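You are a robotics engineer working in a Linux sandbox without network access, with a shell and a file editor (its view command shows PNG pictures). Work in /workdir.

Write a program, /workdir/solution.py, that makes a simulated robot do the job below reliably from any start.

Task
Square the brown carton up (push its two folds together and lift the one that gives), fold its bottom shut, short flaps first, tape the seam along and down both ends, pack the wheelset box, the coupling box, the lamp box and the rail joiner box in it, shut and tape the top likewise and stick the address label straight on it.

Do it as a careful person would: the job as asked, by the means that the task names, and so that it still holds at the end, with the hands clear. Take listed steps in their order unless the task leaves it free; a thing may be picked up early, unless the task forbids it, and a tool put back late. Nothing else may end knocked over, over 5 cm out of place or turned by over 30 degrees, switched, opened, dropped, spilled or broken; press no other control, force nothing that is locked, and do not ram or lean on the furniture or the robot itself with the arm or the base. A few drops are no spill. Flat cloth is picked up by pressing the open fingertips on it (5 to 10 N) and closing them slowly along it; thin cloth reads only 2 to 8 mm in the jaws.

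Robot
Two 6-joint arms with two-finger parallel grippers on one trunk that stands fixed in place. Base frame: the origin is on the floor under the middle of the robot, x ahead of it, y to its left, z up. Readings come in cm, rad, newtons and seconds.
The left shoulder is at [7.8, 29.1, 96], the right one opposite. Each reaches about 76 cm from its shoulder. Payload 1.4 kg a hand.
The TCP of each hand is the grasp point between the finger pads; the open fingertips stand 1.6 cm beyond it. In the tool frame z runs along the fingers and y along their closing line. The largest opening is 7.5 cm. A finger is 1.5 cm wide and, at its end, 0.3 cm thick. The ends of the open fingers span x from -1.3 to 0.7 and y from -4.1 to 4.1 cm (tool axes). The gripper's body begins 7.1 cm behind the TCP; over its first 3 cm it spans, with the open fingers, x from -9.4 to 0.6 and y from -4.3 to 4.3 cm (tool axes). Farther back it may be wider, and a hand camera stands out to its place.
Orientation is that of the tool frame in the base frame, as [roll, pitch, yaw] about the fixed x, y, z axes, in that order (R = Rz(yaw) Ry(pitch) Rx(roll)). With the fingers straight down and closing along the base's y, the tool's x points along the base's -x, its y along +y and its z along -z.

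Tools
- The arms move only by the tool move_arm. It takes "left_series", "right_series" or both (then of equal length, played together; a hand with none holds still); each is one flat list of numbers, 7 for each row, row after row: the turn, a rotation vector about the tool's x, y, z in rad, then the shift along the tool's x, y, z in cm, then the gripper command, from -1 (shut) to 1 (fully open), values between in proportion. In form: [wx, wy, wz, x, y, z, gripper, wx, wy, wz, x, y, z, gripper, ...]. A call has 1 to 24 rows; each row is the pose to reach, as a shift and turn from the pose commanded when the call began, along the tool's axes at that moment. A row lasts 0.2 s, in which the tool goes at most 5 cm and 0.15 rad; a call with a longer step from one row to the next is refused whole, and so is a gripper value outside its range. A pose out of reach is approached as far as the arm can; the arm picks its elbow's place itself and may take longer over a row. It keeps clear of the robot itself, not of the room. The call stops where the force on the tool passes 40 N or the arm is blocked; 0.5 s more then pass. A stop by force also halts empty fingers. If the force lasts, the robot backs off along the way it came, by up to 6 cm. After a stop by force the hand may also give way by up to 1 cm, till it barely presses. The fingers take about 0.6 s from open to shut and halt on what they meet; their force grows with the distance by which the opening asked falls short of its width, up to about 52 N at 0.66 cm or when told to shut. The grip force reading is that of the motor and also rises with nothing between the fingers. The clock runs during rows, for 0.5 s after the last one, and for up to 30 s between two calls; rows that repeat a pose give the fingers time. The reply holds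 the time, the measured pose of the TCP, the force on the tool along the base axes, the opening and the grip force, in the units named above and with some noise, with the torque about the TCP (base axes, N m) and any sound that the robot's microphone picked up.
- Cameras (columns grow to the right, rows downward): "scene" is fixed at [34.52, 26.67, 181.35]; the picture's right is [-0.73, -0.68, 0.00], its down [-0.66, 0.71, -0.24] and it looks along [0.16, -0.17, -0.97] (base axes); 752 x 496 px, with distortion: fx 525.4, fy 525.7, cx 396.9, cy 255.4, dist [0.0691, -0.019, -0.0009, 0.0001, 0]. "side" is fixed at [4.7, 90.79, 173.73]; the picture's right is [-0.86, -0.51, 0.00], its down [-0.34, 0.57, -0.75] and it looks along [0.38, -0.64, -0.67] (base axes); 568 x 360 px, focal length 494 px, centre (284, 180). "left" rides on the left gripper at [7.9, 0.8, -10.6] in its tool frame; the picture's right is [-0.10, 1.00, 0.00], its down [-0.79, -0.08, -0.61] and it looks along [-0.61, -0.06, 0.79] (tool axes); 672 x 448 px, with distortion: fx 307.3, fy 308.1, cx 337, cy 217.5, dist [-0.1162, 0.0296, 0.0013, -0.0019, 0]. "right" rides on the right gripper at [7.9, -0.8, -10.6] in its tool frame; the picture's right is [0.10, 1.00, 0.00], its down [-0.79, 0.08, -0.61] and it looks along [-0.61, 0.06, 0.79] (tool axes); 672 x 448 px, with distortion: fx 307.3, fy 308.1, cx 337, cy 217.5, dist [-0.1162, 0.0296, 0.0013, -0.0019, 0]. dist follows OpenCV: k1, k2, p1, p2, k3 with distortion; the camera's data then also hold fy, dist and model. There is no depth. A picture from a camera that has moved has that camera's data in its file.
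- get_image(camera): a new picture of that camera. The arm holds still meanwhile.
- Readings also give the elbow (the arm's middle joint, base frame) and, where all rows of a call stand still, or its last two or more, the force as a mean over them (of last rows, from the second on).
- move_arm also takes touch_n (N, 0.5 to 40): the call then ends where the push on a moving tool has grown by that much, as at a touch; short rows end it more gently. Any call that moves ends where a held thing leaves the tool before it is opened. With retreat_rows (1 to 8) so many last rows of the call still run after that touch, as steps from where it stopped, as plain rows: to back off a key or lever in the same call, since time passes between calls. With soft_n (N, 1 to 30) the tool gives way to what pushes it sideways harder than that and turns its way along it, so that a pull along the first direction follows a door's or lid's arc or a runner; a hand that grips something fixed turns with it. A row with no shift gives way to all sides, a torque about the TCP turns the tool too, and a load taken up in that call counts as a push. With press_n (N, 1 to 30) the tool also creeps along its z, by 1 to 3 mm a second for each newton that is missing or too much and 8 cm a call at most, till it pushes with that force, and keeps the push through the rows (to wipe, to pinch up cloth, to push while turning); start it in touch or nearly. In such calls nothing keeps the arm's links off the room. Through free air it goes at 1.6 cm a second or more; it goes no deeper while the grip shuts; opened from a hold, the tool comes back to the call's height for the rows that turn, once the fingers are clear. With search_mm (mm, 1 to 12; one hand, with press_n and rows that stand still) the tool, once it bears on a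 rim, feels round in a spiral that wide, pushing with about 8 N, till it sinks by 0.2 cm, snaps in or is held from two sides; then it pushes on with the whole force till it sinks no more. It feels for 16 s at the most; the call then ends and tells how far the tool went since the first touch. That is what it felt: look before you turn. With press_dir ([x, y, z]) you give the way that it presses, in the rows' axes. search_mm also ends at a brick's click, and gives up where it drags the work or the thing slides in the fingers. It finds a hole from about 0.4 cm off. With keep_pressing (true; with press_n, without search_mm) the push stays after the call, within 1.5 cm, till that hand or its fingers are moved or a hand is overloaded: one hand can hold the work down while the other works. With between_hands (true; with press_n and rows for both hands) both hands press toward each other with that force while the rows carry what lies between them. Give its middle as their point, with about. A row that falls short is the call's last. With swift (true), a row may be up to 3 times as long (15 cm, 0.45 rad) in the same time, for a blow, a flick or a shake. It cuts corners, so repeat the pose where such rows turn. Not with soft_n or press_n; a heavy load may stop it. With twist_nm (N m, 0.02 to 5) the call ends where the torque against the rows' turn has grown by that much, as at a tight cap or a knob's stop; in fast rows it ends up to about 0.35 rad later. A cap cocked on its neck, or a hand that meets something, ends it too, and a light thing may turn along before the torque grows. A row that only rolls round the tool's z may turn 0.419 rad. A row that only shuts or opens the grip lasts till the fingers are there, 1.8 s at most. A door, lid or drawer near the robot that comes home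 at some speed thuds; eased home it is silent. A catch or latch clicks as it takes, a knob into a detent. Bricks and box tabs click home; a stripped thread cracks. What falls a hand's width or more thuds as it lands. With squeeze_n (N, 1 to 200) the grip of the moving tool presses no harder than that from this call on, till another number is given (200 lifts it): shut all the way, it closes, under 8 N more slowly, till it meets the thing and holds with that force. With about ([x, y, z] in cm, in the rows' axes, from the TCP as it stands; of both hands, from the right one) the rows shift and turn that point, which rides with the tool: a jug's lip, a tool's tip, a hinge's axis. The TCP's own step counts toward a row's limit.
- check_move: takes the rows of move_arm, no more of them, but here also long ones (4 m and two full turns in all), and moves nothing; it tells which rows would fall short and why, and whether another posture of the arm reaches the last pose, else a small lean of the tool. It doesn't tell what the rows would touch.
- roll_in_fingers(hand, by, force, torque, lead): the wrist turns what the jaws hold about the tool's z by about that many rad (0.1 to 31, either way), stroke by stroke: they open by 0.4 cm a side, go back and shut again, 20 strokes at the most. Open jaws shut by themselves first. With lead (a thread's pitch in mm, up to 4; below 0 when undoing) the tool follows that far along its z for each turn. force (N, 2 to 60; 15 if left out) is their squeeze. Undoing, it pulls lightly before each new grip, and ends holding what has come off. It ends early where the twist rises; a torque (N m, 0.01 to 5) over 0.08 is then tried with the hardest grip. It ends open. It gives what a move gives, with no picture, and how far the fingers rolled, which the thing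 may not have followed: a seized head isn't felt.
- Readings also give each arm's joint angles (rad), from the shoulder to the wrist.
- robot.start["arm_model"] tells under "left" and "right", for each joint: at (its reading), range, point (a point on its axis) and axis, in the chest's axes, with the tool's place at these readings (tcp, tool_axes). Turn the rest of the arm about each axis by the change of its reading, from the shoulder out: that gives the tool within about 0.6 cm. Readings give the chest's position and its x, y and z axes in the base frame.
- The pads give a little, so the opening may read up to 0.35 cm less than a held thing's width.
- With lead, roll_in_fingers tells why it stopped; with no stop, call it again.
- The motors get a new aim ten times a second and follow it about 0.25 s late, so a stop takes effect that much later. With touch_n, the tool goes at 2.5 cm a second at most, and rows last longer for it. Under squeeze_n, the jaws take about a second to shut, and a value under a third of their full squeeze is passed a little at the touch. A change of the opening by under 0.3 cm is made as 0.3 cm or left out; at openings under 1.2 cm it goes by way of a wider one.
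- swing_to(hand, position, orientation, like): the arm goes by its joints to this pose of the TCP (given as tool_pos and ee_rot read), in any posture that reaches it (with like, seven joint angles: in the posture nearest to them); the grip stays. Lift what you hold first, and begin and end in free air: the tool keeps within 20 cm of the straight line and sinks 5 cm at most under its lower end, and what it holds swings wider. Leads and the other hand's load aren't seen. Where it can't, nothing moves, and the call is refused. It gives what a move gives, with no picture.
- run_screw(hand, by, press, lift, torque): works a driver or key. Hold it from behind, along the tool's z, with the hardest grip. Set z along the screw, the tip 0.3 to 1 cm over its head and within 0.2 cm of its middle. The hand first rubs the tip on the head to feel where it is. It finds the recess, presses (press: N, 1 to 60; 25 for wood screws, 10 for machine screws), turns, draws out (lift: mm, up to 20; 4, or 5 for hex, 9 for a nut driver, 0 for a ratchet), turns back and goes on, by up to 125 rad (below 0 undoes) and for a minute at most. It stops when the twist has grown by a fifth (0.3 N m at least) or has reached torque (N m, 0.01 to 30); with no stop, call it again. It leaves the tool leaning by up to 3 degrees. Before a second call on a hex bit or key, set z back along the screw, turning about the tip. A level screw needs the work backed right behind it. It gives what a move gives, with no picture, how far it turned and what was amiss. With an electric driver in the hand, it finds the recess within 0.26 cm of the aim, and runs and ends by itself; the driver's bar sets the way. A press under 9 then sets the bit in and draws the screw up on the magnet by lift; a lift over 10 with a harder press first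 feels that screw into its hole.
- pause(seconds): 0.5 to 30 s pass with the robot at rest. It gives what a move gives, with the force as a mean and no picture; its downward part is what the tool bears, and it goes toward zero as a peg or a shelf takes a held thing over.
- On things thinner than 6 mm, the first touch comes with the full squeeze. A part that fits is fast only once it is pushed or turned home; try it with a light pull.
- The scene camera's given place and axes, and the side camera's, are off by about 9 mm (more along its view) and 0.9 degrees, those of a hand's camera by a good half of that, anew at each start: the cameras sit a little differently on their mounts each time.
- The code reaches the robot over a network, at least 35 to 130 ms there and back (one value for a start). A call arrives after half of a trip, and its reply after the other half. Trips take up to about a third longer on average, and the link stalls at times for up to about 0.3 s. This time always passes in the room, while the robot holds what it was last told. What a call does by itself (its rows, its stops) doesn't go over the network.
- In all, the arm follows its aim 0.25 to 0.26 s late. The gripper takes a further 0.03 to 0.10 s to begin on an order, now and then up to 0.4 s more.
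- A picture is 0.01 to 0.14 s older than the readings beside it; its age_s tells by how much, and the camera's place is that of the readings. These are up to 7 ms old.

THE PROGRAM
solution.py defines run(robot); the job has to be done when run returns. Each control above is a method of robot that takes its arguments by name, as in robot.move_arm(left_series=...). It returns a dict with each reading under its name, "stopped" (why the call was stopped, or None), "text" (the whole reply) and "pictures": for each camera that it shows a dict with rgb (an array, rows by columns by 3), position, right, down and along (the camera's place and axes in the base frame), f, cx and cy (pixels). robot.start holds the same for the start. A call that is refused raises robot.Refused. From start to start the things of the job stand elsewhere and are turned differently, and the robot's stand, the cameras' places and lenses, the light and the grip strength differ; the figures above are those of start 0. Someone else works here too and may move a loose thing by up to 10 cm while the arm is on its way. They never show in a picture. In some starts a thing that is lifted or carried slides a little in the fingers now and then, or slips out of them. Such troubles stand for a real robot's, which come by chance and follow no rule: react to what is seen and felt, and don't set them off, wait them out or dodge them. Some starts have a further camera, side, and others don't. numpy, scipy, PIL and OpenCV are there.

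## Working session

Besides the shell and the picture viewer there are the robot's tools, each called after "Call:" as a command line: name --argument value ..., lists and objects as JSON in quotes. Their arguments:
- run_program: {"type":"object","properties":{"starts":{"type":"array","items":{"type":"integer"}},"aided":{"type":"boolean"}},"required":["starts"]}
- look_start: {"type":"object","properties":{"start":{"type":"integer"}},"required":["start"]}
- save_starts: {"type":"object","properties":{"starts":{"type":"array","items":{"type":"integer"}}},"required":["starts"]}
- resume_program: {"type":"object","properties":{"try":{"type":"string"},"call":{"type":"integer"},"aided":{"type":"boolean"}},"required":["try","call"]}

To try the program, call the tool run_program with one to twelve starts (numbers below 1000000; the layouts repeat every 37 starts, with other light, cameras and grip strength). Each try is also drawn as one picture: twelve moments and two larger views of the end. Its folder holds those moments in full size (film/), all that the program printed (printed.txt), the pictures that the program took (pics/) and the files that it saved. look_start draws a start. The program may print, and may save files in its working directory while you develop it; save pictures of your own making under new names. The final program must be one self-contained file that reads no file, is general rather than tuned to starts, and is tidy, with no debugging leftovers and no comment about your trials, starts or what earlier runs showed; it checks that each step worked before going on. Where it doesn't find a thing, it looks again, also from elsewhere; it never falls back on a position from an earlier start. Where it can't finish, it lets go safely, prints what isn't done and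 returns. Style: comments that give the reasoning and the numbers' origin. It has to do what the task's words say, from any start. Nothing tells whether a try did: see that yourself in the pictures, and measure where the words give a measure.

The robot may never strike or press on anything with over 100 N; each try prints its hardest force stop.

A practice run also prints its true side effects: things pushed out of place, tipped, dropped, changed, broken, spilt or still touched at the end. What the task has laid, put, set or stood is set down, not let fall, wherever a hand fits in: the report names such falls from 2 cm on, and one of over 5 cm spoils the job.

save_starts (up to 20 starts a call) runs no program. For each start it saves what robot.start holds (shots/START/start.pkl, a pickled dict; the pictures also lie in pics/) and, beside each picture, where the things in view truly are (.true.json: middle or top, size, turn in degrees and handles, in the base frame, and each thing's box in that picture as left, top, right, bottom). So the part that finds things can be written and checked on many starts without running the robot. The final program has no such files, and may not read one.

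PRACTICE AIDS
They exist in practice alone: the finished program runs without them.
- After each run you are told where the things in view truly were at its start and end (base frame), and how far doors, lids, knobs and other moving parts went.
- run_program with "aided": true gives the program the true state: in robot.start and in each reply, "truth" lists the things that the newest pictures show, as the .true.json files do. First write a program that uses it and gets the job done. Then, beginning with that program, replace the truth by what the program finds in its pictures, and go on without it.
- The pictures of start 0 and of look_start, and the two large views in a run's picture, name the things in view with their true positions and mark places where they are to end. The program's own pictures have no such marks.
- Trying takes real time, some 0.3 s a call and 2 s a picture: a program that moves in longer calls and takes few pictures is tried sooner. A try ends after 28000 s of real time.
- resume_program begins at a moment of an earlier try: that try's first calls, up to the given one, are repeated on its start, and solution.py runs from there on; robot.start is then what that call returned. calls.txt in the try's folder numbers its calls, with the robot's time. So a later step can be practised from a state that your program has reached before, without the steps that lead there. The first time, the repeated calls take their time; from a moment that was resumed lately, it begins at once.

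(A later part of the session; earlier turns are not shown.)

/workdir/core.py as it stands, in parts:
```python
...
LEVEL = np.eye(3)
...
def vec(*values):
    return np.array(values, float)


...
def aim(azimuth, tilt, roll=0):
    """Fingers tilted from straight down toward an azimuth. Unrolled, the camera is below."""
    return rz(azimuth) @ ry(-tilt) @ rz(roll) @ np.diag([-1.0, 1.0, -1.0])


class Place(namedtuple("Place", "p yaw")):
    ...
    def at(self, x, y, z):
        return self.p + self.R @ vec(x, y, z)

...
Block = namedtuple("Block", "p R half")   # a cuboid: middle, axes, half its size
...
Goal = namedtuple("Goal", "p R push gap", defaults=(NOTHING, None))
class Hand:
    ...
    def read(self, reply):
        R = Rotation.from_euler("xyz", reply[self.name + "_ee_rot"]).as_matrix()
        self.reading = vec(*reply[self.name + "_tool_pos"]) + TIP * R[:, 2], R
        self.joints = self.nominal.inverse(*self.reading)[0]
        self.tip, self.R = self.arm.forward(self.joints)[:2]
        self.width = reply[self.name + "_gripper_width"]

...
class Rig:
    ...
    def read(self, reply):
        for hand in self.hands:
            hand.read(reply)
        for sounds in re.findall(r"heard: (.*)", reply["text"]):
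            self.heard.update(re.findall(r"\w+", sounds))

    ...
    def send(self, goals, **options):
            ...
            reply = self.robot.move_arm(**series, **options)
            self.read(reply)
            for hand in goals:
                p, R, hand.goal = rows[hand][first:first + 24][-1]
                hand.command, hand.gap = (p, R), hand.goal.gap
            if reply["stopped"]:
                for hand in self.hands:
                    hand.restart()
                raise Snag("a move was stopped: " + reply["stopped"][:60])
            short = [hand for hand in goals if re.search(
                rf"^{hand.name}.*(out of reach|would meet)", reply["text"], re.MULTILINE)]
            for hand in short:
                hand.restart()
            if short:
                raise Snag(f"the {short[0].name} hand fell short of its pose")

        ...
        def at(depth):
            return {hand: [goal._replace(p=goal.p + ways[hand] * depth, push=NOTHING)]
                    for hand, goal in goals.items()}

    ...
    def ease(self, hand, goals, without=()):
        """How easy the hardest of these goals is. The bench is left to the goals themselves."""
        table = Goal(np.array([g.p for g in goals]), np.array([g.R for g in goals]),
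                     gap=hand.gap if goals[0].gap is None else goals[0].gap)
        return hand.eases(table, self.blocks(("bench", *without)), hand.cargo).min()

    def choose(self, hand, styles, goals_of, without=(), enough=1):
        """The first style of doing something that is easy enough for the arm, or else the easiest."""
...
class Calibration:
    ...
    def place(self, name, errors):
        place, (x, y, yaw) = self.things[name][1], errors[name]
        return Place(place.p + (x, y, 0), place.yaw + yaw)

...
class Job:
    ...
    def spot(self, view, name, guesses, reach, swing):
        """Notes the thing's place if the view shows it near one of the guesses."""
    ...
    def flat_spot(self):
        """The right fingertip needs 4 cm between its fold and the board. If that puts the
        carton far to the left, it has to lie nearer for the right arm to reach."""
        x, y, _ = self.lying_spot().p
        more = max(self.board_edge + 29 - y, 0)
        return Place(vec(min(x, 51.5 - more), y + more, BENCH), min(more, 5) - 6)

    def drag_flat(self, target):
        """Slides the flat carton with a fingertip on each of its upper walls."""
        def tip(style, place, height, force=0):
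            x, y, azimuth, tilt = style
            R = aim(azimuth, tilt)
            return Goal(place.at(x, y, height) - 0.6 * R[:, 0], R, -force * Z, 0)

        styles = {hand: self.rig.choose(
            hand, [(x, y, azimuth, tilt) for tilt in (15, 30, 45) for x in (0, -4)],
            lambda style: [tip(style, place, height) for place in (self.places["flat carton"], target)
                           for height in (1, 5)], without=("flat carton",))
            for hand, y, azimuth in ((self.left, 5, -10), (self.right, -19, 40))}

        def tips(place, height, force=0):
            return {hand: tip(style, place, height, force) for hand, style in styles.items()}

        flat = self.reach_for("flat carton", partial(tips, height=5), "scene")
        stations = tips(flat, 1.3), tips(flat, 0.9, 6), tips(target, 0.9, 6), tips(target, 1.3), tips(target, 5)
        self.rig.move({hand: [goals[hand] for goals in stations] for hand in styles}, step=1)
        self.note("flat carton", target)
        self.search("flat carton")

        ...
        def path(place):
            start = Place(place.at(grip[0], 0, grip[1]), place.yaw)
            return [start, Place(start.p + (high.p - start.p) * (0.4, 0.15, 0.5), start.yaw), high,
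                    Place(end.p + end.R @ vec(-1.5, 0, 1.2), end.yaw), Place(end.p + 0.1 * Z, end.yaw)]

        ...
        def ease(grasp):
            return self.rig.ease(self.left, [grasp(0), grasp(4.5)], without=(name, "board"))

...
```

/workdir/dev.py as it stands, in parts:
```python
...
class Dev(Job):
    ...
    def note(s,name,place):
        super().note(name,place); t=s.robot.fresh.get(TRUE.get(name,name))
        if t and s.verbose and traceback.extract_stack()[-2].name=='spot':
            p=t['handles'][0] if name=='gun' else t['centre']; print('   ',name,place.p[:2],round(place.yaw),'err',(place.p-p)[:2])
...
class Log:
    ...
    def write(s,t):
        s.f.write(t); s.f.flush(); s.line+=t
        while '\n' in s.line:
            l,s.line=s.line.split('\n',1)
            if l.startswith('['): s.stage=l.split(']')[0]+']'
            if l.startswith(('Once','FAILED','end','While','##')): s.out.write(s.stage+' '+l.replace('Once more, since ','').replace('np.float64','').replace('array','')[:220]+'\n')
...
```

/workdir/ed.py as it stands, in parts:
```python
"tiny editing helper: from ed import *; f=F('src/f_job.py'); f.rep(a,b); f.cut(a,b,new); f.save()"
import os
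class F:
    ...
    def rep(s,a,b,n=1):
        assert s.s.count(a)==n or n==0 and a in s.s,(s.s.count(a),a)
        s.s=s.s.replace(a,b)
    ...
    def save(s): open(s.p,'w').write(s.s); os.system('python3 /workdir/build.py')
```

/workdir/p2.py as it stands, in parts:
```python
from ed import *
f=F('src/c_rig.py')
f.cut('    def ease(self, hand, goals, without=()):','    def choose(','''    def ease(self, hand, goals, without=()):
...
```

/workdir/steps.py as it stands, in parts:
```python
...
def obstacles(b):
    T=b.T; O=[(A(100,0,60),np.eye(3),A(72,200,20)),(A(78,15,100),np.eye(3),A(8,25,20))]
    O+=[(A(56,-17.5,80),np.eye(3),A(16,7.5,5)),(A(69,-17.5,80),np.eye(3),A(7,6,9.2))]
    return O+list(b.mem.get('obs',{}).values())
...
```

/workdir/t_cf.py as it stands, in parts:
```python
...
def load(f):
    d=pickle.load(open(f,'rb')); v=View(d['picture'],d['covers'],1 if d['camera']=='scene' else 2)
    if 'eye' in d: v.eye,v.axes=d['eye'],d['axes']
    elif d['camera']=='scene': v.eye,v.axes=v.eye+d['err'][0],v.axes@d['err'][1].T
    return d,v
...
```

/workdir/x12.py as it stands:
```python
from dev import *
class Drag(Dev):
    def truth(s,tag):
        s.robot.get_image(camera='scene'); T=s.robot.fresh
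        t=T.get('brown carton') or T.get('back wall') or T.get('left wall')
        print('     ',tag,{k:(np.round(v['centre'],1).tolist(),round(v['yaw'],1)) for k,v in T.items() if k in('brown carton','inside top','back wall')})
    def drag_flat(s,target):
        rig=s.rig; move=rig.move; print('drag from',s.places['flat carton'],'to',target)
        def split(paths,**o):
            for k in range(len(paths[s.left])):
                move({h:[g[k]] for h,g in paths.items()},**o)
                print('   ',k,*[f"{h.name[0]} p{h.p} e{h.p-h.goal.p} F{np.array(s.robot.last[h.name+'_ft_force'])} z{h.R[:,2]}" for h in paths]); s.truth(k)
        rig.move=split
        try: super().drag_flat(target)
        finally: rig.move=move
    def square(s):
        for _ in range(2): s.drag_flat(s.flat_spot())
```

```bash
cd /workdir; cat runs/114_start1036/log.txt | head -24 | cut -c1-260; python3 - <<'E'
s=open('x12.py').read()
s=s.replace("{k:(np.round(v['centre'],1).tolist(),round(v['yaw'],1)) for k,v in T.items() if k in('brown carton','inside top','back wall')}","{k:(np.round(v['centre'],1).tolist(),v.get('yaw')) for k,v in T.items() if k in('brown carton','inside top','back wall','left wall')}")
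open('x12.py','w').write(s)
E
```

```text
[0] call 0 t0 find the things
    label [ 74.1 -12.9] -2 err [1.1 0.3]
    wheelset box [52.2 -7.3] -3 err [1.1 0.4]
    coupling box [ 51.7 -16.7] 2 err [1.  0.4]
    lamp box [62.5 -7.7] -5 err [1.1 0.4]
    rail joiner box [ 61.9 -17. ] -4 err [1.1 0.4]
    gun [47.8 47.2] 0 err [0.7 0.4]
   calibrated: things off [ 0.2 -0.1] sd [0.1 0. ] zeros [0 0 0 2 0 0] [ 0  0  0 -3  0  2]
[1] call 31 t66 lay the tape gun ready
[2] call 39 t80 square the carton up
drag from Place(p=array([48.7, 27.4, 80. ]), yaw=np.float64(23.61537733541004)) to Place(p=array([51.5, 26.2, 80. ]), yaw=np.float64(-6.0))
    0 l p[47.2 31.9 81.4] e[-0.1  0.1 -0. ] F[0.7 0.2 0.6] z[ 0.3 -0.  -1. ] r p[56.6 10.4 81.9] e[0.  0.2 0.2] F[-0.2 -0.7  0.2] z[ 0.5  0.5 -0.7]
FAILED at call 44 KeyError('yaw') ['attempt:1411', 'square:17', 'drag_flat:14', 'drag_flat:1930', 'split:12', 'truth:6']
   snag at call 44
Traceback (most recent call last):
  File "/workdir/dev.py", line 136, in go_
    try: job.attempt(step) if hasattr(job,'attempt') else step()
         ~~~~~~~~~~~^^^^^^
  File "/workdir/core.py", line 1411, in attempt
    return step()
  File "/workdir/x12.py", line 17, in square
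    for _ in range(2): s.drag_flat(s.flat_spot())
                       ~~~~~~~~~~~^^^^^^^^^^^^^^^
  File "/workdir/x12.py", line 14, in drag_flat
```

Call:
resume_program --try "114_start1036" --call 39 --aided true

```text
start 1036: the program ran to its end; ended at 128 s after 32 calls; force stops 0; side effects: none; picture: runs/115_start1036/film.png
truly, at the start (base frame, cm): wheelset box middle [51.1, -7.7, 83.1], turned -2.0 degrees; brown carton inside top [44.7, 25.9, 87.6], turned -67.0 degrees; coupling box middle [50.7, -17.1, 82.6], turned 0.0 degrees; lamp box middle [61.4, -8.1, 82.8], turned -4.0 degrees; rail joiner box middle [60.8, -17.4, 82.7], turned -4.0 degrees; address label middle [73.0, -13.2, 88.9], turned -92.0 degrees; brown carton front bottom flap middle [40.8, 24.2, 80.2], turned to 0.0 degrees (shut 90.0, open 0.0); brown carton left bottom flap middle [39.8, 27.3, 80.8], turned to 0.0 degrees (shut 90.0, open 0.0); brown carton back bottom flap middle [46.5, 10.9, 81.1], turned to 0.0 degrees (shut 90.0, open 0.0); spares board middle [62.0, -12.9, 80.7], turned -92.0 degrees; brown carton right bottom flap middle [48.2, 8.1, 80.4], turned to -0.0 degrees (shut 90.0, open 0.0); brown carton left wall middle [47.0, 30.5, 80.8], turned to 2.0 degrees (shut 90.0, open 0.0); brown carton back wall middle [54.1, 14.2, 81.1], turned to 178.0 degrees (shut 90.0, open 0.0); brown carton right wall middle [55.4, 11.2, 80.4], turned to 2.0 degrees (shut 90.0, open 0.0); brown carton left top flap middle [54.3, 33.6, 80.8], turned to 0.0 degrees (shut 90.0, open 0.0); brown carton front top flap middle [55.9, 30.8, 80.2], turned to 0.0 degrees (shut 90.0, open 0.0)
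truly, at the end (base frame, cm): wheelset box middle [51.1, -7.7, 83.1], turned -2.0 degrees; brown carton inside top [47.9, 26.4, 87.6], turned -84.0 degrees; coupling box middle [50.7, -17.1, 82.6], turned 0.0 degrees; lamp box middle [61.4, -8.1, 82.8], turned -4.0 degrees; rail joiner box middle [60.8, -17.4, 82.7], turned -4.0 degrees; address label middle [73.0, -13.2, 88.9], turned -92.0 degrees; red tape gun middle [45.9, 59.0, 82.9], turned 97.0 degrees; brown carton left bottom flap middle [43.7, 29.3, 80.8], turned to 0.0 degrees (shut 90.0, open 0.0); brown carton front bottom flap middle [43.6, 26.0, 80.2], turned to 0.1 degrees (shut 90.0, open 0.0); brown carton left wall middle [51.5, 30.1, 80.8], turned to 2.0 degrees (shut 90.0, open 0.0); brown carton left top flap middle [59.3, 30.9, 80.8], turned to 0.0 degrees (shut 90.0, open 0.0)
truly, parts that move: brown carton front bottom flap turns from 90 (shut) to 0 (open) degrees: 0 at the start, 0 to 0.1 on the way, 0.1 at the end; brown carton left bottom flap turns from 90 (shut) to 0 (open) degrees: 0 at the start, 0 to 0 on the way, 0 at the end; brown carton back bottom flap turns from 90 (shut) to 0 (open) degrees: 0 at the start, 0 to 0.5 on the way, 0.5 at the end; brown carton right bottom flap turns from 90 (shut) to 0 (open) degrees: -0 at the start, -0.1 to 0.1 on the way, -0.1 at the end; brown carton left wall turns from 90 (shut) to 0 (open) degrees: 2 at the start, 2 to 2 on the way, 2 at the end; brown carton back wall turns from 90 (shut) to 0 (open) degrees: 178 at the start, 178 to 178 on the way, 178 at the end; brown carton right wall turns from 90 (shut) to 0 (open) degrees: 2 at the start, 2 to 2 on the way, 2 at the end; brown carton left top flap turns from 90 (shut) to 0 (open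) degrees: 0 at the start, 0 to 0 on the way, 0 at the end
[2] end call 71 t 127.9 real 44 s
```

```bash
cd /workdir; cat $(ls -d runs/115*)/log.txt | cut -c1-260
```

```text
[2] call 39 t80 square the carton up
drag from Place(p=array([48.7, 27.4, 80. ]), yaw=np.float64(23.61537733541004)) to Place(p=array([51.5, 26.2, 80. ]), yaw=np.float64(-6.0))
    0 l p[47.2 31.9 81.4] e[-0.   0.1 -0. ] F[-0.7  0.   0.8] z[ 0.3 -0.  -1. ] r p[56.6 10.4 81.8] e[-0.   0.2  0.1] F[-3.3 -3.1  0. ] z[ 0.5  0.5 -0.7]
      0 {'left wall': ([47.0, 30.5, 80.8], None), 'back wall': ([54.1, 14.2, 81.1], None)}
    1 l p[47.1 31.9 80.8] e[-0.1  0.1 -0.2] F[-1.7 -0.4  6.1] z[ 0.3 -0.  -1. ] r p[56.4 10.3 81.4] e[-0.2  0.1  0.1] F[-4.5 -3.3 10.3] z[ 0.5  0.5 -0.7]
      1 {'left wall': ([47.0, 30.5, 80.8], None), 'back wall': ([54.1, 14.2, 81.1], None)}
    2 l p[51.2 31.7 80.8] e[-1.4  0.6 -0.3] F[-3.6  1.5  7.6] z[ 0.2 -0.  -1. ] r p[50.2  7.9 81.5] e[0.4 0.3 0.2] F[0.4 1.2 9.6] z[ 0.6  0.5 -0.7]
      2 {'left wall': ([50.6, 30.3, 80.8], None), 'back wall': ([53.5, 12.8, 81.1], None)}
    3 l p[52.4 31.3 81.2] e[-0.2  0.2 -0.3] F[0.9 0.5 1.5] z[ 0.2 -0.  -1. ] r p[50.1  7.8 81.8] e[0.3 0.2 0.1] F[-1.8 -2.   0.1] z[ 0.5  0.5 -0.7]
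      3 {'left wall': ([51.5, 30.2, 80.9], None), 'back wall': ([53.3, 12.5, 81.0], None)}
    4 l p[52.6 31.3 85. ] e[-0.   0.2 -0.2] F[-2.4 -0.6 -0.6] z[ 0.2 -0.  -1. ] r p[49.7  7.6 85.3] e[-0.1 -0.1 -0.1] F[ 2.2 -0.6 -1. ] z[ 0.5  0.5 -0.7]
      4 {'left wall': ([51.5, 30.2, 80.8], None), 'back wall': ([53.3, 12.5, 81.1], None)}
drag from Place(p=array([52. , 27.2, 80. ]), yaw=np.float64(5.956439131127436)) to Place(p=array([51.5, 26.2, 80. ]), yaw=np.float64(-6.0))
    0 l p[52.3 32.1 81.5] e[0.2 0.1 0. ] F[0.1 0.2 0.5] z[ 0.3 -0.  -1. ] r p[50.4  8.1 82. ] e[0.1 0.  0.2] F[0.  0.8 0.1] z[ 0.5  0.5 -0.7]
      0 {'left wall': ([51.5, 30.2, 80.8], None), 'back wall': ([53.3, 12.5, 81.1], None)}
    1 l p[51.8 32.2 80.8] e[-0.3  0.1 -0.3] F[-2.3 -0.2  6.9] z[ 0.2 -0.  -1. ] r p[50.2  7.9 81.4] e[-0.1 -0.2  0.1] F[-2.1 -2.  14.1] z[ 0.5  0.5 -0.7]
      1 {'left wall': ([51.2, 30.2, 80.8], None), 'back wall': ([53.4, 12.6, 81.1], None)}
    2 l p[51.7 31.9 80.7] e[-0.9  0.8 -0.3] F[-3.7  2.2  6.8] z[ 0.2 -0.  -1. ] r p[46.4  8.3 81.6] e[0.5 0.3 0.2] F[1.5 0.9 7.7] z[ 0.6  0.5 -0.7]
      2 {'left wall': ([51.2, 30.2, 80.8], None), 'back wall': ([53.4, 12.6, 81.1], None)}
    3 l p[52.4 31.3 81.4] e[-0.2  0.2 -0.1] F[ 0.4  0.2 -0.2] z[ 0.2 -0.  -1. ] r p[46.2  8.2 81.9] e[0.4 0.2 0.2] F[0.8 1.4 0.6] z[ 0.6  0.5 -0.7]
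      3 {'left wall': ([51.5, 30.1, 80.9], None), 'back wall': ([53.3, 12.4, 81.1], None)}
    4 l p[52.6 31.2 85.2] e[-0.   0.1  0.1] F[ 3.   0.5 -1. ] z[ 0.3 -0.  -1. ] r p[45.8  8.  85.3] e[-0.1 -0.1 -0.1] F[-0.3 -1.  -0.8] z[ 0.5  0.5 -0.7]
      4 {'left wall': ([51.5, 30.1, 80.8], None), 'back wall': ([53.3, 12.4, 81.1], None)}
end call 71 t 127.9 real 44 s
```

```bash
cd /workdir; python3 - <<'E'
import pickle,glob,os
from dev import *
f=max(glob.glob('ck/*.pkl'),key=os.path.getmtime); k0,n,d=pickle.load(open(f,'rb')); print(k0,n)
job=Job.__new__(Job); job.__dict__.update(d); rig=job.rig
def tip(style, place, height, force=0):
    x, y, azimuth, tilt = style
    R = aim(azimuth, tilt)
    return Goal(place.at(x, y, height) - 0.6 * R[:, 0], R, -force * Z, 0)
P=job.places['flat carton'],job.flat_spot()
for y in (-19,-22):
  for x in (0,-4,-8,-10):
    print(x,y,*['%d:%.2f'%(t,rig.ease(job.right,[tip((x,y,40,t),p,h) for p in P for h in (1,5)],("flat carton",))) for t in (10,15,22,30,37,45)])
L=pickle.load(open('layouts.pkl','rb')); print(type(L), len(L)); print(L[0] if not isinstance(L,dict) else next(iter(L.items())))
E
grep -n "def flat_shape" -A25 src/d_vision.py
```

```text
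2 39
0 -19 10:-8.31 15:-7.03 22:-5.22 30:-3.13 37:-1.33 45:0.66
-4 -19 10:-6.15 15:-4.88 22:-3.07 30:-0.98 37:0.83 45:0.39
-8 -19 10:-4.02 15:-2.75 22:-0.94 30:1.00 37:1.00 45:1.00
-10 -19 10:-2.95 15:-1.69 22:0.12 30:1.00 37:1.00 45:1.00
0 -22 10:-7.94 15:-6.66 22:-4.85 30:-2.77 37:-0.98 45:0.39
-4 -22 10:-5.76 15:-4.49 22:-2.68 30:-0.60 37:1.00 45:0.39
-8 -22 10:-3.59 15:-2.33 22:-0.52 30:1.00 37:1.00 45:0.88
-10 -22 10:-2.52 15:-1.25 22:0.55 30:1.00 37:1.00 45:1.00
<class 'dict'> 37
(0, ({'board': Place(p=array([ 61.1, -14.4,  81.4]), yaw=np.float64(-2.063608507799957)), 'label': Place(p=array([ 72.2, -14.6,  88.9]), yaw=np.float64(-1.615868178852117)), 'wheelset box': Place(p=array([50.7, -9.2, 81.4]), yaw=np.float64(-2.951129125874224)), 'coupling box': Place(p=array([ 50.1, -18.5,  81.4]), yaw=np.float64(-0.28361941857886097)), 'lamp box': Place(p=array([60.8, -9.5, 81.4]), yaw=np.float64(-4.8092720518810195)), 'rail joiner box': Place(p=array([ 60.2, -18.9,  81.4]), yaw=np.float64(-5.989123690483536)), 'flat carton': Place(p=array([47.7, 25.6, 80. ]), yaw=np.float64(24.606274959981537)), 'gun': Place(p=array([46.2, 44.8, 80. ]), yaw=np.float64(0.0))}, np.float64(39.71937962807835), np.float64(-4.1642783588541)))
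300:def flat_shape():
301-    """The flat carton about the middle of its lower long wall; from above only the left
302-    and the back wall show, with their flaps and the slots between them."""
303-    shape = Shape()
304-    left, crease, right = HALF_Y, HALF_Y - 2 * HALF_X, -HALF_Y - 2 * HALF_X
305-    shape.outline([vec(OPEN, left, 0.9), vec(OPEN, right, 0.9),
306-                   vec(-OPEN, right, 0.9), vec(-OPEN, left, 0.9)])
307-    shape.edge(vec(-OPEN, crease, 1.2), vec(OPEN, crease, 1.2))
308-    for x in (-LONG_HINGE, LONG_HINGE):
309-        shape.edge(vec(x, left, 1.2), vec(x, right, 1.2), spacing=2)
310-    shape.paint("slot", np.outer((-1, 1), np.linspace(5.2, 11.2, 8)).ravel(), crease, 1.0)
311-    shape.paint("card", np.linspace(1 - OPEN, OPEN - 1, 8), np.linspace(right + 1, left - 1, 10), 1.0)
312-    return shape
313-
314-
315-def fingertip_shape(hand, view):
316-    """The outline of the last 3 cm of the shut fingers, drawn at the height of their tips."""
317-    points = np.array([(x, y * thick, -back) for y in (-1, 1) for x, thick, back in (
318-        (0.4, 0.3, 0.3), (-1.1, 0.2, 0.3), (0.4, 0.7, 3.3), (-4.1, 0.3, 3.3))])
319-    rays = hand.tip + points @ hand.R.T - view.eye
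320-    level = view.eye - hand.tip + rays * (hand.tip - view.eye)[2] / rays[:, 2:]
321-    hull = cv2.convexHull(level[:, :2].astype(np.float32), returnPoints=False)[:, 0]
322-    shape = Shape()
323-    for a, b in zip(hull, np.roll(hull, 1)):
324-        if max(points[a, 2], points[b, 2]) > -3:
325-            shape.edge(level[a], level[b], spacing=0.2)
```

```bash
cd /workdir; cat > t_drag.py <<'E'
import pickle,glob,os
from dev import *
f=max(glob.glob('ck/*.pkl'),key=os.path.getmtime); k0,n,d=pickle.load(open(f,'rb'))
job=Job.__new__(Job); job.__dict__.update(d); rig=job.rig
def tip(style, place, height, force=0):
    x, y, azimuth, tilt = style
    R = aim(azimuth, tilt)
    return Goal(place.at(x, y, height) - 0.6 * R[:, 0], R, -force * Z, 0)
L=pickle.load(open('layouts.pkl','rb'))
for k,(places,front,edge) in L.items():
    job.front,job.board_edge=front,edge
    for n,p in places.items():
        if n!='gun': job.note(n,p)
    rig.obstacles.pop('gun',None)
    rig.obstacles["card"] = [Block(vec(max(front + 48, 80), 25, 95), LEVEL, vec(15, 27, 15))]
    P=job.places['flat carton'],job.flat_spot(); out=[]
    for opts in ([(x,t) for t in (15,30,45) for x in (0,-4)],[(x,t) for t in (15,22,30,37,45) for x in (0,-4,-7,-10)]):
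      for hand,y,az in ((job.left,5,-10),(job.right,-19,40)):
        g=lambda s:[tip(s,p,h) for p in P for h in (1,5)]
        s=rig.choose(hand,[(x,y,az,t) for x,t in opts],g,("flat carton",))
        out.append('%s x%d t%d e%.1f'%(hand.name[0],s[0],s[3],rig.ease(hand,g(s),("flat carton",))))
    print(k,P[0].p[:2],round(P[0].yaw),'->',P[1].p[:2],round(P[1].yaw),'front %.0f |'%front,*out[:2],'|',*out[2:])
E
python3 t_drag.py
cat > x12.py <<'E'
from dev import *
class Drag(Dev):
    def square(s):
        rig=s.rig; choose=rig.choose; spot=s.flat_spot()
        for style,yaw in (((-10,-19,40,30),-6),((-10,-19,40,37),8),((-10,-19,40,45),-6),((-10,-19,40,22),8),((-10,-19,40,30),-6)):
            rig.choose=lambda hand,styles,*a,**k:(style if hand is s.right else choose(hand,styles,*a,**k))
            a=s.places['flat carton']; s.drag_flat(spot._replace(yaw=yaw)); b=s.places['flat carton']
            print('##',style,a.p[:2],round(a.yaw,1),'aim',spot.p[:2],yaw,'got',b.p[:2],round(b.yaw,1))
E
```

```text
0 [47.7 25.6] 25 -> [51.5 24.8] -6 front 40 | l x0 t15 e1.0 r x0 t45 e0.7 | l x0 t15 e1.0 r x-10 t22 e1.0
1 [42.7 23.3] 1 -> [50.4 23.5] -6 front 30 | l x0 t15 e1.0 r x0 t30 e1.0 | l x0 t15 e1.0 r x-10 t15 e1.0
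2 [50.2 20.8] 1 -> [51.5 21.8] -6 front 35 | l x0 t15 e1.0 r x0 t30 e1.0 | l x0 t15 e1.0 r x-7 t15 e1.0
3 [44.2 35.8] 12 -> [44.7 33.8] -1 front 35 | l x0 t15 e1.0 r x0 t45 e1.0 | l x0 t15 e1.0 r x-10 t30 e1.0
4 [50.2 15.4] 7 -> [51.5 20. ] -6 front 41 | l x0 t15 e1.0 r x0 t30 e1.0 | l x0 t15 e1.0 r x-7 t15 e1.0
5 [42.5  7.5] -3 -> [50.6 20. ] -6 front 30 | l x0 t15 e1.0 r x0 t30 e1.0 | l x0 t15 e1.0 r x-7 t15 e1.0
6 [49.3 21.1] -4 -> [51.5 23.3] -6 front 36 | l x0 t15 e1.0 r x0 t30 e1.0 | l x0 t15 e1.0 r x-10 t15 e1.0
7 [51.1 21.9] -15 -> [51.5 20. ] -6 front 39 | l x0 t15 e1.0 r x0 t30 e1.0 | l x0 t15 e1.0 r x-7 t15 e1.0
8 [50.3 18.8] -8 -> [51.5 20. ] -6 front 39 | l x0 t15 e1.0 r x0 t30 e1.0 | l x0 t15 e1.0 r x-7 t15 e1.0
9 [47.1 30.6] -1 -> [51.5 24. ] -6 front 34 | l x0 t15 e1.0 r x-4 t30 e1.0 | l x0 t15 e1.0 r x-10 t22 e1.0
10 [47.6 26. ] -1 -> [51.5 26.7] -6 front 41 | l x0 t15 e1.0 r x-4 t30 e1.0 | l x0 t15 e1.0 r x-10 t22 e1.0
11 [48.5 15.3] 0 -> [51.5 20. ] -6 front 36 | l x0 t15 e1.0 r x0 t30 e1.0 | l x0 t15 e1.0 r x-7 t15 e1.0
12 [49.8 15.5] 7 -> [51.5 20. ] -6 front 40 | l x0 t15 e1.0 r x0 t30 e1.0 | l x0 t15 e1.0 r x-7 t15 e1.0
13 [45.7 24.7] -5 -> [51.5 22.8] -6 front 34 | l x0 t15 e1.0 r x0 t30 e1.0 | l x0 t15 e1.0 r x-10 t15 e1.0
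14 [46.8 26.3] 6 -> [50.4 28.1] -5 front 36 | l x0 t15 e1.0 r x-4 t30 e1.0 | l x0 t15 e1.0 r x-10 t22 e1.0
15 [50.9 18.4] 8 -> [51.5 21.3] -6 front 36 | l x0 t15 e1.0 r x-4 t30 e1.0 | l x0 t15 e1.0 r x-10 t15 e1.0
16 [48.2 25.7] 2 -> [50.9 27.6] -5 front 35 | l x0 t15 e1.0 r x-4 t30 e1.0 | l x0 t15 e1.0 r x-10 t22 e1.0
17 [46.2 19.2] 13 -> [51.5 21.8] -6 front 34 | l x0 t15 e1.0 r x-4 t30 e1.0 | l x0 t15 e1.0 r x-7 t15 e1.0
18 [46.2 23.4] 1 -> [51.5 24.6] -6 front 35 | l x0 t15 e1.0 r x0 t30 e1.0 | l x0 t15 e1.0 r x-10 t15 e1.0
19 [51.7 26.4] 6 -> [51.5 25.7] -6 front 41 | l x0 t15 e1.0 r x0 t45 e1.0 | l x0 t15 e1.0 r x-10 t22 e1.0
20 [46.2 11.2] -2 -> [51.5 20. ] -6 front 36 | l x0 t15 e1.0 r x0 t30 e1.0 | l x0 t15 e1.0 r x-7 t15 e1.0
21 [52.2 28.2] -8 -> [46.6 31.9] -1 front 41 | l x0 t15 e1.0 r x-4 t30 e1.0 | l x0 t15 e1.0 r x-10 t22 e1.0
22 [50.7 23.1] -18 -> [51.5 22.5] -6 front 38 | l x0 t15 e1.0 r x0 t30 e1.0 | l x0 t15 e1.0 r x-10 t15 e1.0
23 [48.  26.8] 6 -> [51.5 25.4] -6 front 35 | l x0 t15 e1.0 r x-4 t30 e1.0 | l x0 t15 e1.0 r x-7 t22 e1.0
24 [43.3  9.3] 0 -> [50.8 20. ] -6 front 30 | l x0 t15 e1.0 r x0 t30 e1.0 | l x0 t15 e1.0 r x-7 t15 e1.0
25 [50.7 10.3] -8 -> [51.5 20. ] -6 front 41 | l x0 t15 e1.0 r x0 t30 e1.0 | l x0 t15 e1.0 r x-7 t15 e1.0
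26 [47.5  8.2] 5 -> [51.5 20. ] -6 front 35 | l x0 t15 e1.0 r x0 t30 e1.0 | l x0 t15 e1.0 r x-7 t15 e1.0
27 [49.3 22.7] -5 -> [51.5 21.8] -6 front 34 | l x0 t15 e1.0 r x0 t30 e1.0 | l x0 t15 e1.0 r x-7 t15 e1.0
28 [50.5 26.1] 10 -> [51.5 25.9] -6 front 42 | l x0 t15 e1.0 r x-4 t45 e1.0 | l x0 t15 e1.0 r x-10 t22 e1.0
29 [51.9 13.7] 0 -> [51.5 20. ] -6 front 38 | l x0 t15 e1.0 r x0 t30 e1.0 | l x0 t15 e1.0 r x-7 t15 e1.0
30 [45.7 17.1] 5 -> [50.8 20.9] -6 front 30 | l x0 t15 e1.0 r x-4 t30 e1.0 | l x0 t15 e1.0 r x-7 t15 e1.0
31 [48.6 20.5] 0 -> [51.5 20.6] -6 front 35 | l x0 t15 e1.0 r x0 t30 e1.0 | l x0 t15 e1.0 r x-7 t15 e1.0
32 [43.5 17.3] 0 -> [50.6 20. ] -6 front 30 | l x0 t15 e1.0 r x0 t30 e1.0 | l x0 t15 e1.0 r x-7 t15 e1.0
33 [46.8 24.6] 1 -> [51.5 24.9] -6 front 34 | l x0 t15 e1.0 r x0 t30 e1.0 | l x0 t15 e1.0 r x-7 t22 e1.0
34 [48.4 20.4] 1 -> [51.5 21. ] -6 front 35 | l x0 t15 e1.0 r x0 t30 e1.0 | l x0 t15 e1.0 r x-7 t15 e1.0
35 [43.3 16.3] 0 -> [50.3 20. ] -6 front 30 | l x0 t15 e1.0 r x-4 t15 e1.0 | l x0 t15 e1.0 r x-4 t15 e1.0
36 [47.8 25.6] 1 -> [51.5 25.8] -6 front 35 | l x0 t15 e1.0 r x-4 t30 e1.0 | l x0 t15 e1.0 r x-7 t22 e1.0
```

Call:
resume_program --try "114_start1036" --call 39 --aided true

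```text
start 1036: the program ran to its end; ended at 185 s after 35 calls; force stops 0; side effects: none; picture: runs/116_start1036/film.png
truly, at the start (base frame, cm): wheelset box middle [51.1, -7.7, 83.1], turned -2.0 degrees; brown carton inside top [44.7, 25.9, 87.6], turned -67.0 degrees; coupling box middle [50.7, -17.1, 82.6], turned 0.0 degrees; lamp box middle [61.4, -8.1, 82.8], turned -4.0 degrees; rail joiner box middle [60.8, -17.4, 82.7], turned -4.0 degrees; address label middle [73.0, -13.2, 88.9], turned -92.0 degrees; brown carton front bottom flap middle [40.8, 24.2, 80.2], turned to 0.0 degrees (shut 90.0, open 0.0); brown carton left bottom flap middle [39.8, 27.3, 80.8], turned to 0.0 degrees (shut 90.0, open 0.0); brown carton back bottom flap middle [46.5, 10.9, 81.1], turned to 0.0 degrees (shut 90.0, open 0.0); spares board middle [62.0, -12.9, 80.7], turned -92.0 degrees; brown carton right bottom flap middle [48.2, 8.1, 80.4], turned to -0.0 degrees (shut 90.0, open 0.0); brown carton left wall middle [47.0, 30.5, 80.8], turned to 2.0 degrees (shut 90.0, open 0.0); brown carton back wall middle [54.1, 14.2, 81.1], turned to 178.0 degrees (shut 90.0, open 0.0); brown carton right wall middle [55.4, 11.2, 80.4], turned to 2.0 degrees (shut 90.0, open 0.0); brown carton left top flap middle [54.3, 33.6, 80.8], turned to 0.0 degrees (shut 90.0, open 0.0); brown carton front top flap middle [55.9, 30.8, 80.2], turned to 0.0 degrees (shut 90.0, open 0.0)
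truly, at the end (base frame, cm): wheelset box middle [51.1, -7.7, 83.1], turned -2.0 degrees; brown carton inside top [47.9, 26.3, 87.6], turned -94.0 degrees; coupling box middle [50.7, -17.1, 82.6], turned 0.0 degrees; lamp box middle [61.4, -8.1, 82.8], turned -4.0 degrees; rail joiner box middle [60.8, -17.4, 82.7], turned -4.0 degrees; address label middle [73.0, -13.2, 88.9], turned -92.0 degrees; red tape gun middle [45.9, 59.0, 82.9], turned 97.0 degrees; brown carton left bottom flap middle [44.2, 29.9, 80.8], turned to 0.0 degrees (shut 90.0, open 0.0); brown carton front bottom flap middle [43.6, 26.7, 80.2], turned to 0.1 degrees (shut 90.0, open 0.0); brown carton left wall middle [52.1, 29.3, 80.8], turned to 2.0 degrees (shut 90.0, open 0.0)
truly, parts that move: brown carton front bottom flap turns from 90 (shut) to 0 (open) degrees: 0 at the start, 0 to 0.1 on the way, 0.1 at the end; brown carton left bottom flap turns from 90 (shut) to 0 (open) degrees: 0 at the start, 0 to 0 on the way, 0 at the end; brown carton back bottom flap turns from 90 (shut) to 0 (open) degrees: 0 at the start, 0 to 0.5 on the way, 0.5 at the end; brown carton right bottom flap turns from 90 (shut) to 0 (open) degrees: -0 at the start, -0 to -0 on the way, -0 at the end; brown carton left wall turns from 90 (shut) to 0 (open) degrees: 2 at the start, 2 to 2 on the way, 2 at the end; brown carton back wall turns from 90 (shut) to 0 (open) degrees: 178 at the start, 178 to 178 on the way, 178 at the end; brown carton right wall turns from 90 (shut) to 0 (open) degrees: 2 at the start, 2 to 2 on the way, 2 at the end; brown carton left top flap turns from 90 (shut) to 0 (open) degrees: 0 at the start, 0 to 0 on the way, 0 at the end
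[2] ## (-10, -19, 40, 30) [48.7 27.4] 23.6 aim [51.5 26.2] -6 got [52.1 26.8] -3.6
[2] ## (-10, -19, 40, 37) [52.1 26.8] -3.6 aim [51.5 26.2] 8 got [51.1 26.8] 8.1
[2] ## (-10, -19, 40, 45) [51.1 26.8] 8.1 aim [51.5 26.2] -6 got [51.4 26.6] 7.2
[2] ## (-10, -19, 40, 22) [51.4 26.6] 7.2 aim [51.5 26.2] 8 got [51.3 26.6] 7.6
[2] ## (-10, -19, 40, 30) [51.3 26.6] 7.6 aim [51.5 26.2] -6 got [52.1 26.3] -3.9
[2] end call 74 t 184.7 real 78 s
```

```bash
cd /workdir; grep -n "str(snag)\|stopped" src/*.py; python3 - <<'E'
from ed import *
f=F('src/f_job.py')
f.rep('''        styles = {hand: self.rig.choose(
            hand, [(x, y, azimuth, tilt) for tilt in (15, 30, 45) for x in (0, -4)],
''','''        # Slanted by 40 degrees or so, a fingertip slides over the card instead of taking it
        # along. So an arm that is short of reach presses nearer, on the flap, and stays steep.
        ways = [*product((0, -4, -7, -10), (15, 30)), (-10, 37)]
        styles = {hand: self.rig.choose(
            hand, [(x, y, azimuth, tilt) for x, tilt in ways],
''')
f.save()
f=F('src/c_rig.py')
f.rep('''reply["stopped"][:60])''','''reply["stopped"].split(";")[0])''')
f.save()
E
sed -i 's/for opts in (.*):$/for opts in ([(x,t) for t in (15,30,45) for x in (0,-4)],[*product((0,-4,-7,-10),(15,30)),(-10,37)]):/' t_drag.py; python3 t_drag.py | awk -F'|' '$2!=($3" ")'; diff -r src_112 src; python3 build.py; cp core.py solution.py; rm -rf src_117; cp -r src src_117; (timeout 100 python3 fake.py 0 3 2>&1 | tail -6 | cut -c1-200)
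```

```text
src/c_rig.py:154:            if reply["stopped"]:
src/c_rig.py:157:                raise Snag("a move was stopped: " + reply["stopped"][:60])
src/f_job.py:107:                    raise Snag(str(snag)) from snag
0 [47.7 25.6] 25 -> [51.5 24.8] -6 front 40 | l x0 t15 e1.0 r x0 t45 e0.7 | l x0 t15 e1.0 r x-7 t30 e1.0
3 [44.2 35.8] 12 -> [44.7 33.8] -1 front 35 | l x0 t15 e1.0 r x0 t45 e1.0 | l x0 t15 e1.0 r x-10 t30 e1.0
19 [51.7 26.4] 6 -> [51.5 25.7] -6 front 41 | l x0 t15 e1.0 r x0 t45 e1.0 | l x0 t15 e1.0 r x-7 t30 e1.0
28 [50.5 26.1] 10 -> [51.5 25.9] -6 front 42 | l x0 t15 e1.0 r x-4 t45 e1.0 | l x0 t15 e1.0 r x-7 t30 e1.0
35 [43.3 16.3] 0 -> [50.3 20. ] -6 front 30 | l x0 t15 e1.0 r x-4 t15 e1.0 | l x0 t15 e1.0 r x0 t30 e1.0
diff -r src_112/c_rig.py src/c_rig.py
157c157
<                 raise Snag("a move was stopped: " + reply["stopped"][:60])
---
>                 raise Snag("a move was stopped: " + reply["stopped"].split(";")[0])
diff -r src_112/f_job.py src/f_job.py
611a612,614
>         # Slanted by 40 degrees or so, a fingertip slides over the card instead of taking it
>         # along. So an arm that is short of reach presses nearer, on the flap, and stays steep.
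>         ways = [*product((0, -4, -7, -10), (15, 30)), (-10, 37)]
613c616
<             hand, [(x, y, azimuth, tilt) for tilt in (15, 30, 45) for x in (0, -4)],
---
>             hand, [(x, y, azimuth, tilt) for x, tilt in ways],
0 calls 382 rows 4150 50s hand_over:l ease 0.4(1:carton#-37) hand_over:l ease 0.2(1:carton#-37) carry:l ease 0.4(0:gun#-50)
```

```bash
cd /workdir; python3 - <<'E'
from ed import *
f=F('src/f_job.py')
f.rep('''        # Slanted by 40 degrees or so, a fingertip slides over the card instead of taking it
        # along. So an arm that is short of reach presses nearer, on the flap, and stays steep.
''','''        # A fingertip takes the card along up to a slant of 37 degrees; at 45 it slides over
        # it. So an arm that is short of reach presses nearer, on the flap, and stays steep.
''')
f.save()
E
python3 build.py; cp core.py solution.py; rm -rf src_117; cp -r src src_117; python3 -c "import solution; print('ok', solution.run)"; cmp core.py solution.py
```

```text
ok <function run at 0x7fe430565da0>
```

Call:
run_program --starts '[1073,1076,1092,1101,1108,1082,1089,1094,1096,1088,1085,1095]'

```text
start 1073: the program ran to its end; ended at 1488 s after 674 calls; force stops 0; side effects: none; picture: runs/117_start1073/film.png
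truly, at the start (base frame, cm): brown carton middle [48.3, 27.5, 80.2], turned -67.0 degrees; wheelset box middle [51.1, -7.7, 83.1], turned -2.0 degrees; brown carton inside top [44.7, 25.9, 87.6], turned -67.0 degrees; coupling box middle [50.7, -17.1, 82.6], turned 0.0 degrees; lamp box middle [61.4, -8.1, 82.8], turned -4.0 degrees; rail joiner box middle [60.8, -17.4, 82.7], turned -4.0 degrees; address label middle [73.0, -13.2, 88.9], turned -92.0 degrees; brown carton left bottom flap middle [39.8, 27.3, 80.8], turned to 0.0 degrees (shut 90.0, open 0.0); brown carton front bottom flap middle [40.8, 24.2, 80.2], turned to 0.0 degrees (shut 90.0, open 0.0); brown carton left wall middle [47.0, 30.5, 80.8], turned to 2.0 degrees (shut 90.0, open 0.0); spares board middle [62.0, -12.9, 80.7], turned -92.0 degrees; brown carton back bottom flap middle [46.5, 10.9, 81.1], turned to 0.0 degrees (shut 90.0, open 0.0); brown carton right bottom flap middle [48.2, 8.1, 80.4], turned to -0.0 degrees (shut 90.0, open 0.0); brown carton back wall middle [54.1, 14.2, 81.1], turned to 178.0 degrees (shut 90.0, open 0.0); brown carton left top flap middle [54.3, 33.6, 80.8], turned to 0.0 degrees (shut 90.0, open 0.0); brown carton front top flap middle [55.9, 30.8, 80.2], turned to 0.0 degrees (shut 90.0, open 0.0)
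truly, at the end (base frame, cm): brown carton middle [55.0, 11.1, 84.7], turned -111.0 degrees; wheelset box middle [53.3, 16.6, 82.4], turned 68.0 degrees; brown carton inside top [48.0, 13.8, 80.8], turned -111.0 degrees; coupling box middle [49.1, 7.3, 81.9], turned -110.0 degrees; lamp box middle [47.9, 18.8, 82.1], turned 68.0 degrees; rail joiner box middle [44.2, 9.5, 82.0], turned -113.0 degrees; address label middle [45.7, 14.7, 89.5], turned -22.0 degrees; red tape gun middle [56.3, 48.4, 82.9], turned 0.0 degrees; brown carton left wall middle [51.9, 23.7, 84.7], turned to 89.9 degrees (shut 90.0, open 0.0); brown carton left top flap middle [50.6, 20.3, 88.9], turned to 89.9 degrees (shut 90.0, open 0.0); brown carton back wall middle [41.1, 16.5, 84.7], turned to 90.1 degrees (shut 90.0, open 0.0); brown carton back top flap middle [44.5, 15.1, 89.3], turned to 90.2 degrees (shut 90.0, open 0.0)
truly, parts that move: brown carton left bottom flap turns from 90 (shut) to 0 (open) degrees: 0 at the start, -1 to 137.1 on the way, 89.7 at the end; brown carton front bottom flap turns from 90 (shut) to 0 (open) degrees: 0 at the start, -0.2 to 90.3 on the way, 90 at the end; brown carton left wall turns from 90 (shut) to 0 (open) degrees: 2 at the start, 2 to 135 on the way, 89.9 at the end; brown carton back bottom flap turns from 90 (shut) to 0 (open) degrees: 0 at the start, -0.4 to 90.3 on the way, 90 at the end; brown carton right bottom flap turns from 90 (shut) to 0 (open) degrees: -0 at the start, -0.7 to 135.7 on the way, 89.7 at the end; brown carton back wall turns from 90 (shut) to 0 (open) degrees: 178 at the start, 45 to 178 on the way, 90.1 at the end; brown carton left top flap turns from 90 (shut) to 0 (open) degrees: 0 at the start, 0 to 129.8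 on the way, 89.9 at the end; brown carton front top flap turns from 90 (shut) to 0 (open) degrees: 0 at the start, -0.5 to 90.3 on the way, 90.2 at the end
The carton is packed, taped and labelled.

start 1076: the program ran to its end; ended at 1744 s after 756 calls; force stops 0; side effects: none; picture: runs/117_start1076/film.png
truly, at the start (base frame, cm): brown carton middle [44.9, 33.0, 80.2], turned -79.0 degrees; wheelset box middle [70.1, -20.5, 83.1], turned 165.0 degrees; brown carton inside top [41.0, 32.2, 87.6], turned -79.0 degrees; coupling box middle [72.7, -11.5, 82.6], turned 167.0 degrees; lamp box middle [60.2, -17.8, 82.8], turned 163.0 degrees; rail joiner box middle [62.9, -8.8, 82.7], turned 163.0 degrees; address label middle [50.1, -10.1, 88.9], turned 75.0 degrees; label feeder middle [47.6, -9.4, 85.1], turned 75.0 degrees; brown carton back bottom flap middle [39.6, 17.1, 81.1], turned to 0.0 degrees (shut 90.0, open 0.0); brown carton front bottom flap middle [36.8, 31.3, 80.2], turned to 0.0 degrees (shut 90.0, open 0.0); spares board middle [60.8, -13.0, 80.7], turned 75.0 degrees; brown carton left bottom flap middle [36.5, 34.6, 80.8], turned to 0.0 degrees (shut 90.0, open 0.0); brown carton back wall middle [47.7, 18.7, 81.1], turned to 178.0 degrees (shut 90.0, open 0.0); brown carton left wall middle [44.2, 36.2, 80.8], turned to 2.0 degrees (shut 90.0, open 0.0); brown carton back top flap middle [55.8, 20.4, 81.1], turned to 0.0 degrees (shut 90.0, open 0.0); brown carton front top flap middle [53.0, 34.6, 80.2], turned to 0.0 degrees (shut 90.0, open 0.0)
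truly, at the end (base frame, cm): brown carton middle [53.9, 25.4, 84.7], turned -85.0 degrees; wheelset box middle [49.6, 29.8, 82.4], turned -84.0 degrees; brown carton inside top [46.5, 24.8, 80.8], turned -85.0 degrees; coupling box middle [50.1, 20.0, 81.9], turned -84.0 degrees; lamp box middle [44.0, 29.3, 82.1], turned -85.0 degrees; rail joiner box middle [44.8, 19.5, 82.0], turned -85.0 degrees; address label middle [43.4, 24.8, 89.5], turned 6.0 degrees; brown carton left wall middle [45.6, 35.5, 84.7], turned to 89.8 degrees (shut 90.0, open 0.0); brown carton left top flap middle [45.9, 31.8, 88.9], turned to 89.8 degrees (shut 90.0, open 0.0); red tape gun middle [52.1, 53.8, 82.9], turned -2.0 degrees; brown carton back top flap middle [42.7, 24.5, 89.3], turned to 90.1 degrees (shut 90.0, open 0.0); brown carton left bottom flap middle [45.9, 31.8, 80.5], turned to 89.7 degrees (shut 90.0, open 0.0); brown carton back wall middle [39.0, 24.2, 84.7], turned to 90.2 degrees (shut 90.0, open 0.0); brown carton front top flap middle [50.2, 25.1, 89.3], turned to 90.1 degrees (shut 90.0, open 0.0); brown carton back bottom flap middle [42.7, 24.5, 80.2], turned to 90.0 degrees (shut 90.0, open 0.0); brown carton front bottom flap middle [50.2, 25.1, 80.2], turned to 90.0 degrees (shut 90.0, open 0.0)
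truly, parts that move: brown carton back bottom flap turns from 90 (shut) to 0 (open) degrees: 0 at the start, 0 to 90.3 on the way, 90 at the end; brown carton front bottom flap turns from 90 (shut) to 0 (open) degrees: 0 at the start, -0.9 to 90.3 on the way, 90 at the end; brown carton left bottom flap turns from 90 (shut) to 0 (open) degrees: 0 at the start, -1.1 to 135.9 on the way, 89.7 at the end; brown carton back wall turns from 90 (shut) to 0 (open) degrees: 178 at the start, 45 to 178 on the way, 90.2 at the end; brown carton left wall turns from 90 (shut) to 0 (open) degrees: 2 at the start, 2 to 135 on the way, 89.8 at the end; brown carton back top flap turns from 90 (shut) to 0 (open) degrees: 0 at the start, -0.9 to 90.3 on the way, 90.1 at the end; brown carton front top flap turns from 90 (shut) to 0 (open) degrees: 0 at the start, 0 to 90.3 on the way, 90.1 at the end; brown carton left top flap turns from 90 (shut) to 0 (open) degrees: 0 at the start, 0 to 129.8 on the way, 89.8 at the end
The carton is packed, taped and labelled.

start 1092: the program ran to its end; ended at 1433 s after 657 calls; force stops 0; side effects: none; picture: runs/117_start1092/film.png
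truly, at the start (base frame, cm): wheelset box middle [54.4, -10.2, 83.1], turned -17.0 degrees; brown carton inside top [47.5, 26.7, 87.6], turned -85.0 degrees; coupling box middle [51.6, -19.1, 82.6], turned -15.0 degrees; lamp box middle [64.3, -13.2, 82.8], turned -19.0 degrees; rail joiner box middle [61.2, -22.1, 82.7], turned -19.0 degrees; address label middle [74.1, -21.2, 88.9], turned -107.0 degrees; spares board middle [63.5, -18.0, 80.7], turned -107.0 degrees; brown carton back bottom flap middle [44.6, 11.9, 81.1], turned to 0.0 degrees (shut 90.0, open 0.0); brown carton right bottom flap middle [45.3, 8.7, 80.4], turned to -0.0 degrees (shut 90.0, open 0.0); brown carton front bottom flap middle [43.2, 26.3, 80.2], turned to 0.0 degrees (shut 90.0, open 0.0); brown carton left bottom flap middle [43.3, 29.6, 80.8], turned to 0.0 degrees (shut 90.0, open 0.0); brown carton back wall middle [52.8, 12.7, 81.1], turned to 178.0 degrees (shut 90.0, open 0.0); brown carton right wall middle [53.1, 9.4, 80.4], turned to 2.0 degrees (shut 90.0, open 0.0); label feeder middle [76.5, -22.0, 85.1], turned -107.0 degrees; brown carton left wall middle [51.1, 30.4, 80.8], turned to 2.0 degrees (shut 90.0, open 0.0); brown carton back top flap middle [61.0, 13.5, 81.1], turned to 0.0 degrees (shut 90.0, open 0.0)
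truly, at the end (base frame, cm): brown carton middle [56.7, 15.0, 84.7], turned -108.0 degrees; wheelset box middle [54.6, 20.9, 82.4], turned 76.0 degrees; brown carton inside top [49.6, 17.3, 80.8], turned -108.0 degrees; coupling box middle [51.4, 11.6, 81.9], turned -110.0 degrees; lamp box middle [49.1, 22.5, 82.1], turned 73.0 degrees; rail joiner box middle [46.1, 12.7, 82.0], turned -106.0 degrees; address label middle [46.9, 18.4, 89.5], turned -19.0 degrees; red tape gun middle [58.1, 49.5, 82.9], turned 2.0 degrees; brown carton left wall middle [52.9, 27.5, 84.7], turned to 89.8 degrees (shut 90.0, open 0.0); brown carton left top flap middle [51.8, 23.9, 88.9], turned to 89.9 degrees (shut 90.0, open 0.0); brown carton back wall middle [42.5, 19.6, 84.7], turned to 90.2 degrees (shut 90.0, open 0.0); brown carton back top flap middle [46.0, 18.5, 89.3], turned to 90.2 degrees (shut 90.0, open 0.0); brown carton left bottom flap middle [51.8, 23.9, 80.5], turned to 89.7 degrees (shut 90.0, open 0.0)
truly, parts that move: brown carton back bottom flap turns from 90 (shut) to 0 (open) degrees: 0 at the start, -0.2 to 90.3 on the way, 90 at the end; brown carton right bottom flap turns from 90 (shut) to 0 (open) degrees: -0 at the start, -1.5 to 136.8 on the way, 89.7 at the end; brown carton front bottom flap turns from 90 (shut) to 0 (open) degrees: 0 at the start, -2.7 to 90.3 on the way, 90 at the end; brown carton left bottom flap turns from 90 (shut) to 0 (open) degrees: 0 at the start, 0 to 136.2 on the way, 89.7 at the end; brown carton back wall turns from 90 (shut) to 0 (open) degrees: 178 at the start, 45 to 178 on the way, 90.2 at the end; brown carton right wall turns from 90 (shut) to 0 (open) degrees: 2 at the start, 2 to 135 on the way, 89.8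 at the end; brown carton left wall turns from 90 (shut) to 0 (open) degrees: 2 at the start, 2 to 135 on the way, 89.8 at the end; brown carton back top flap turns from 90 (shut) to 0 (open) degrees: 0 at the start, -9.3 to 90.3 on the way, 90.2 at the end
The carton is packed, taped and labelled.

start 1101: the program ran to its end; ended at 1337 s after 608 calls; force stops 0; side effects: none; picture: runs/117_start1101/film.png
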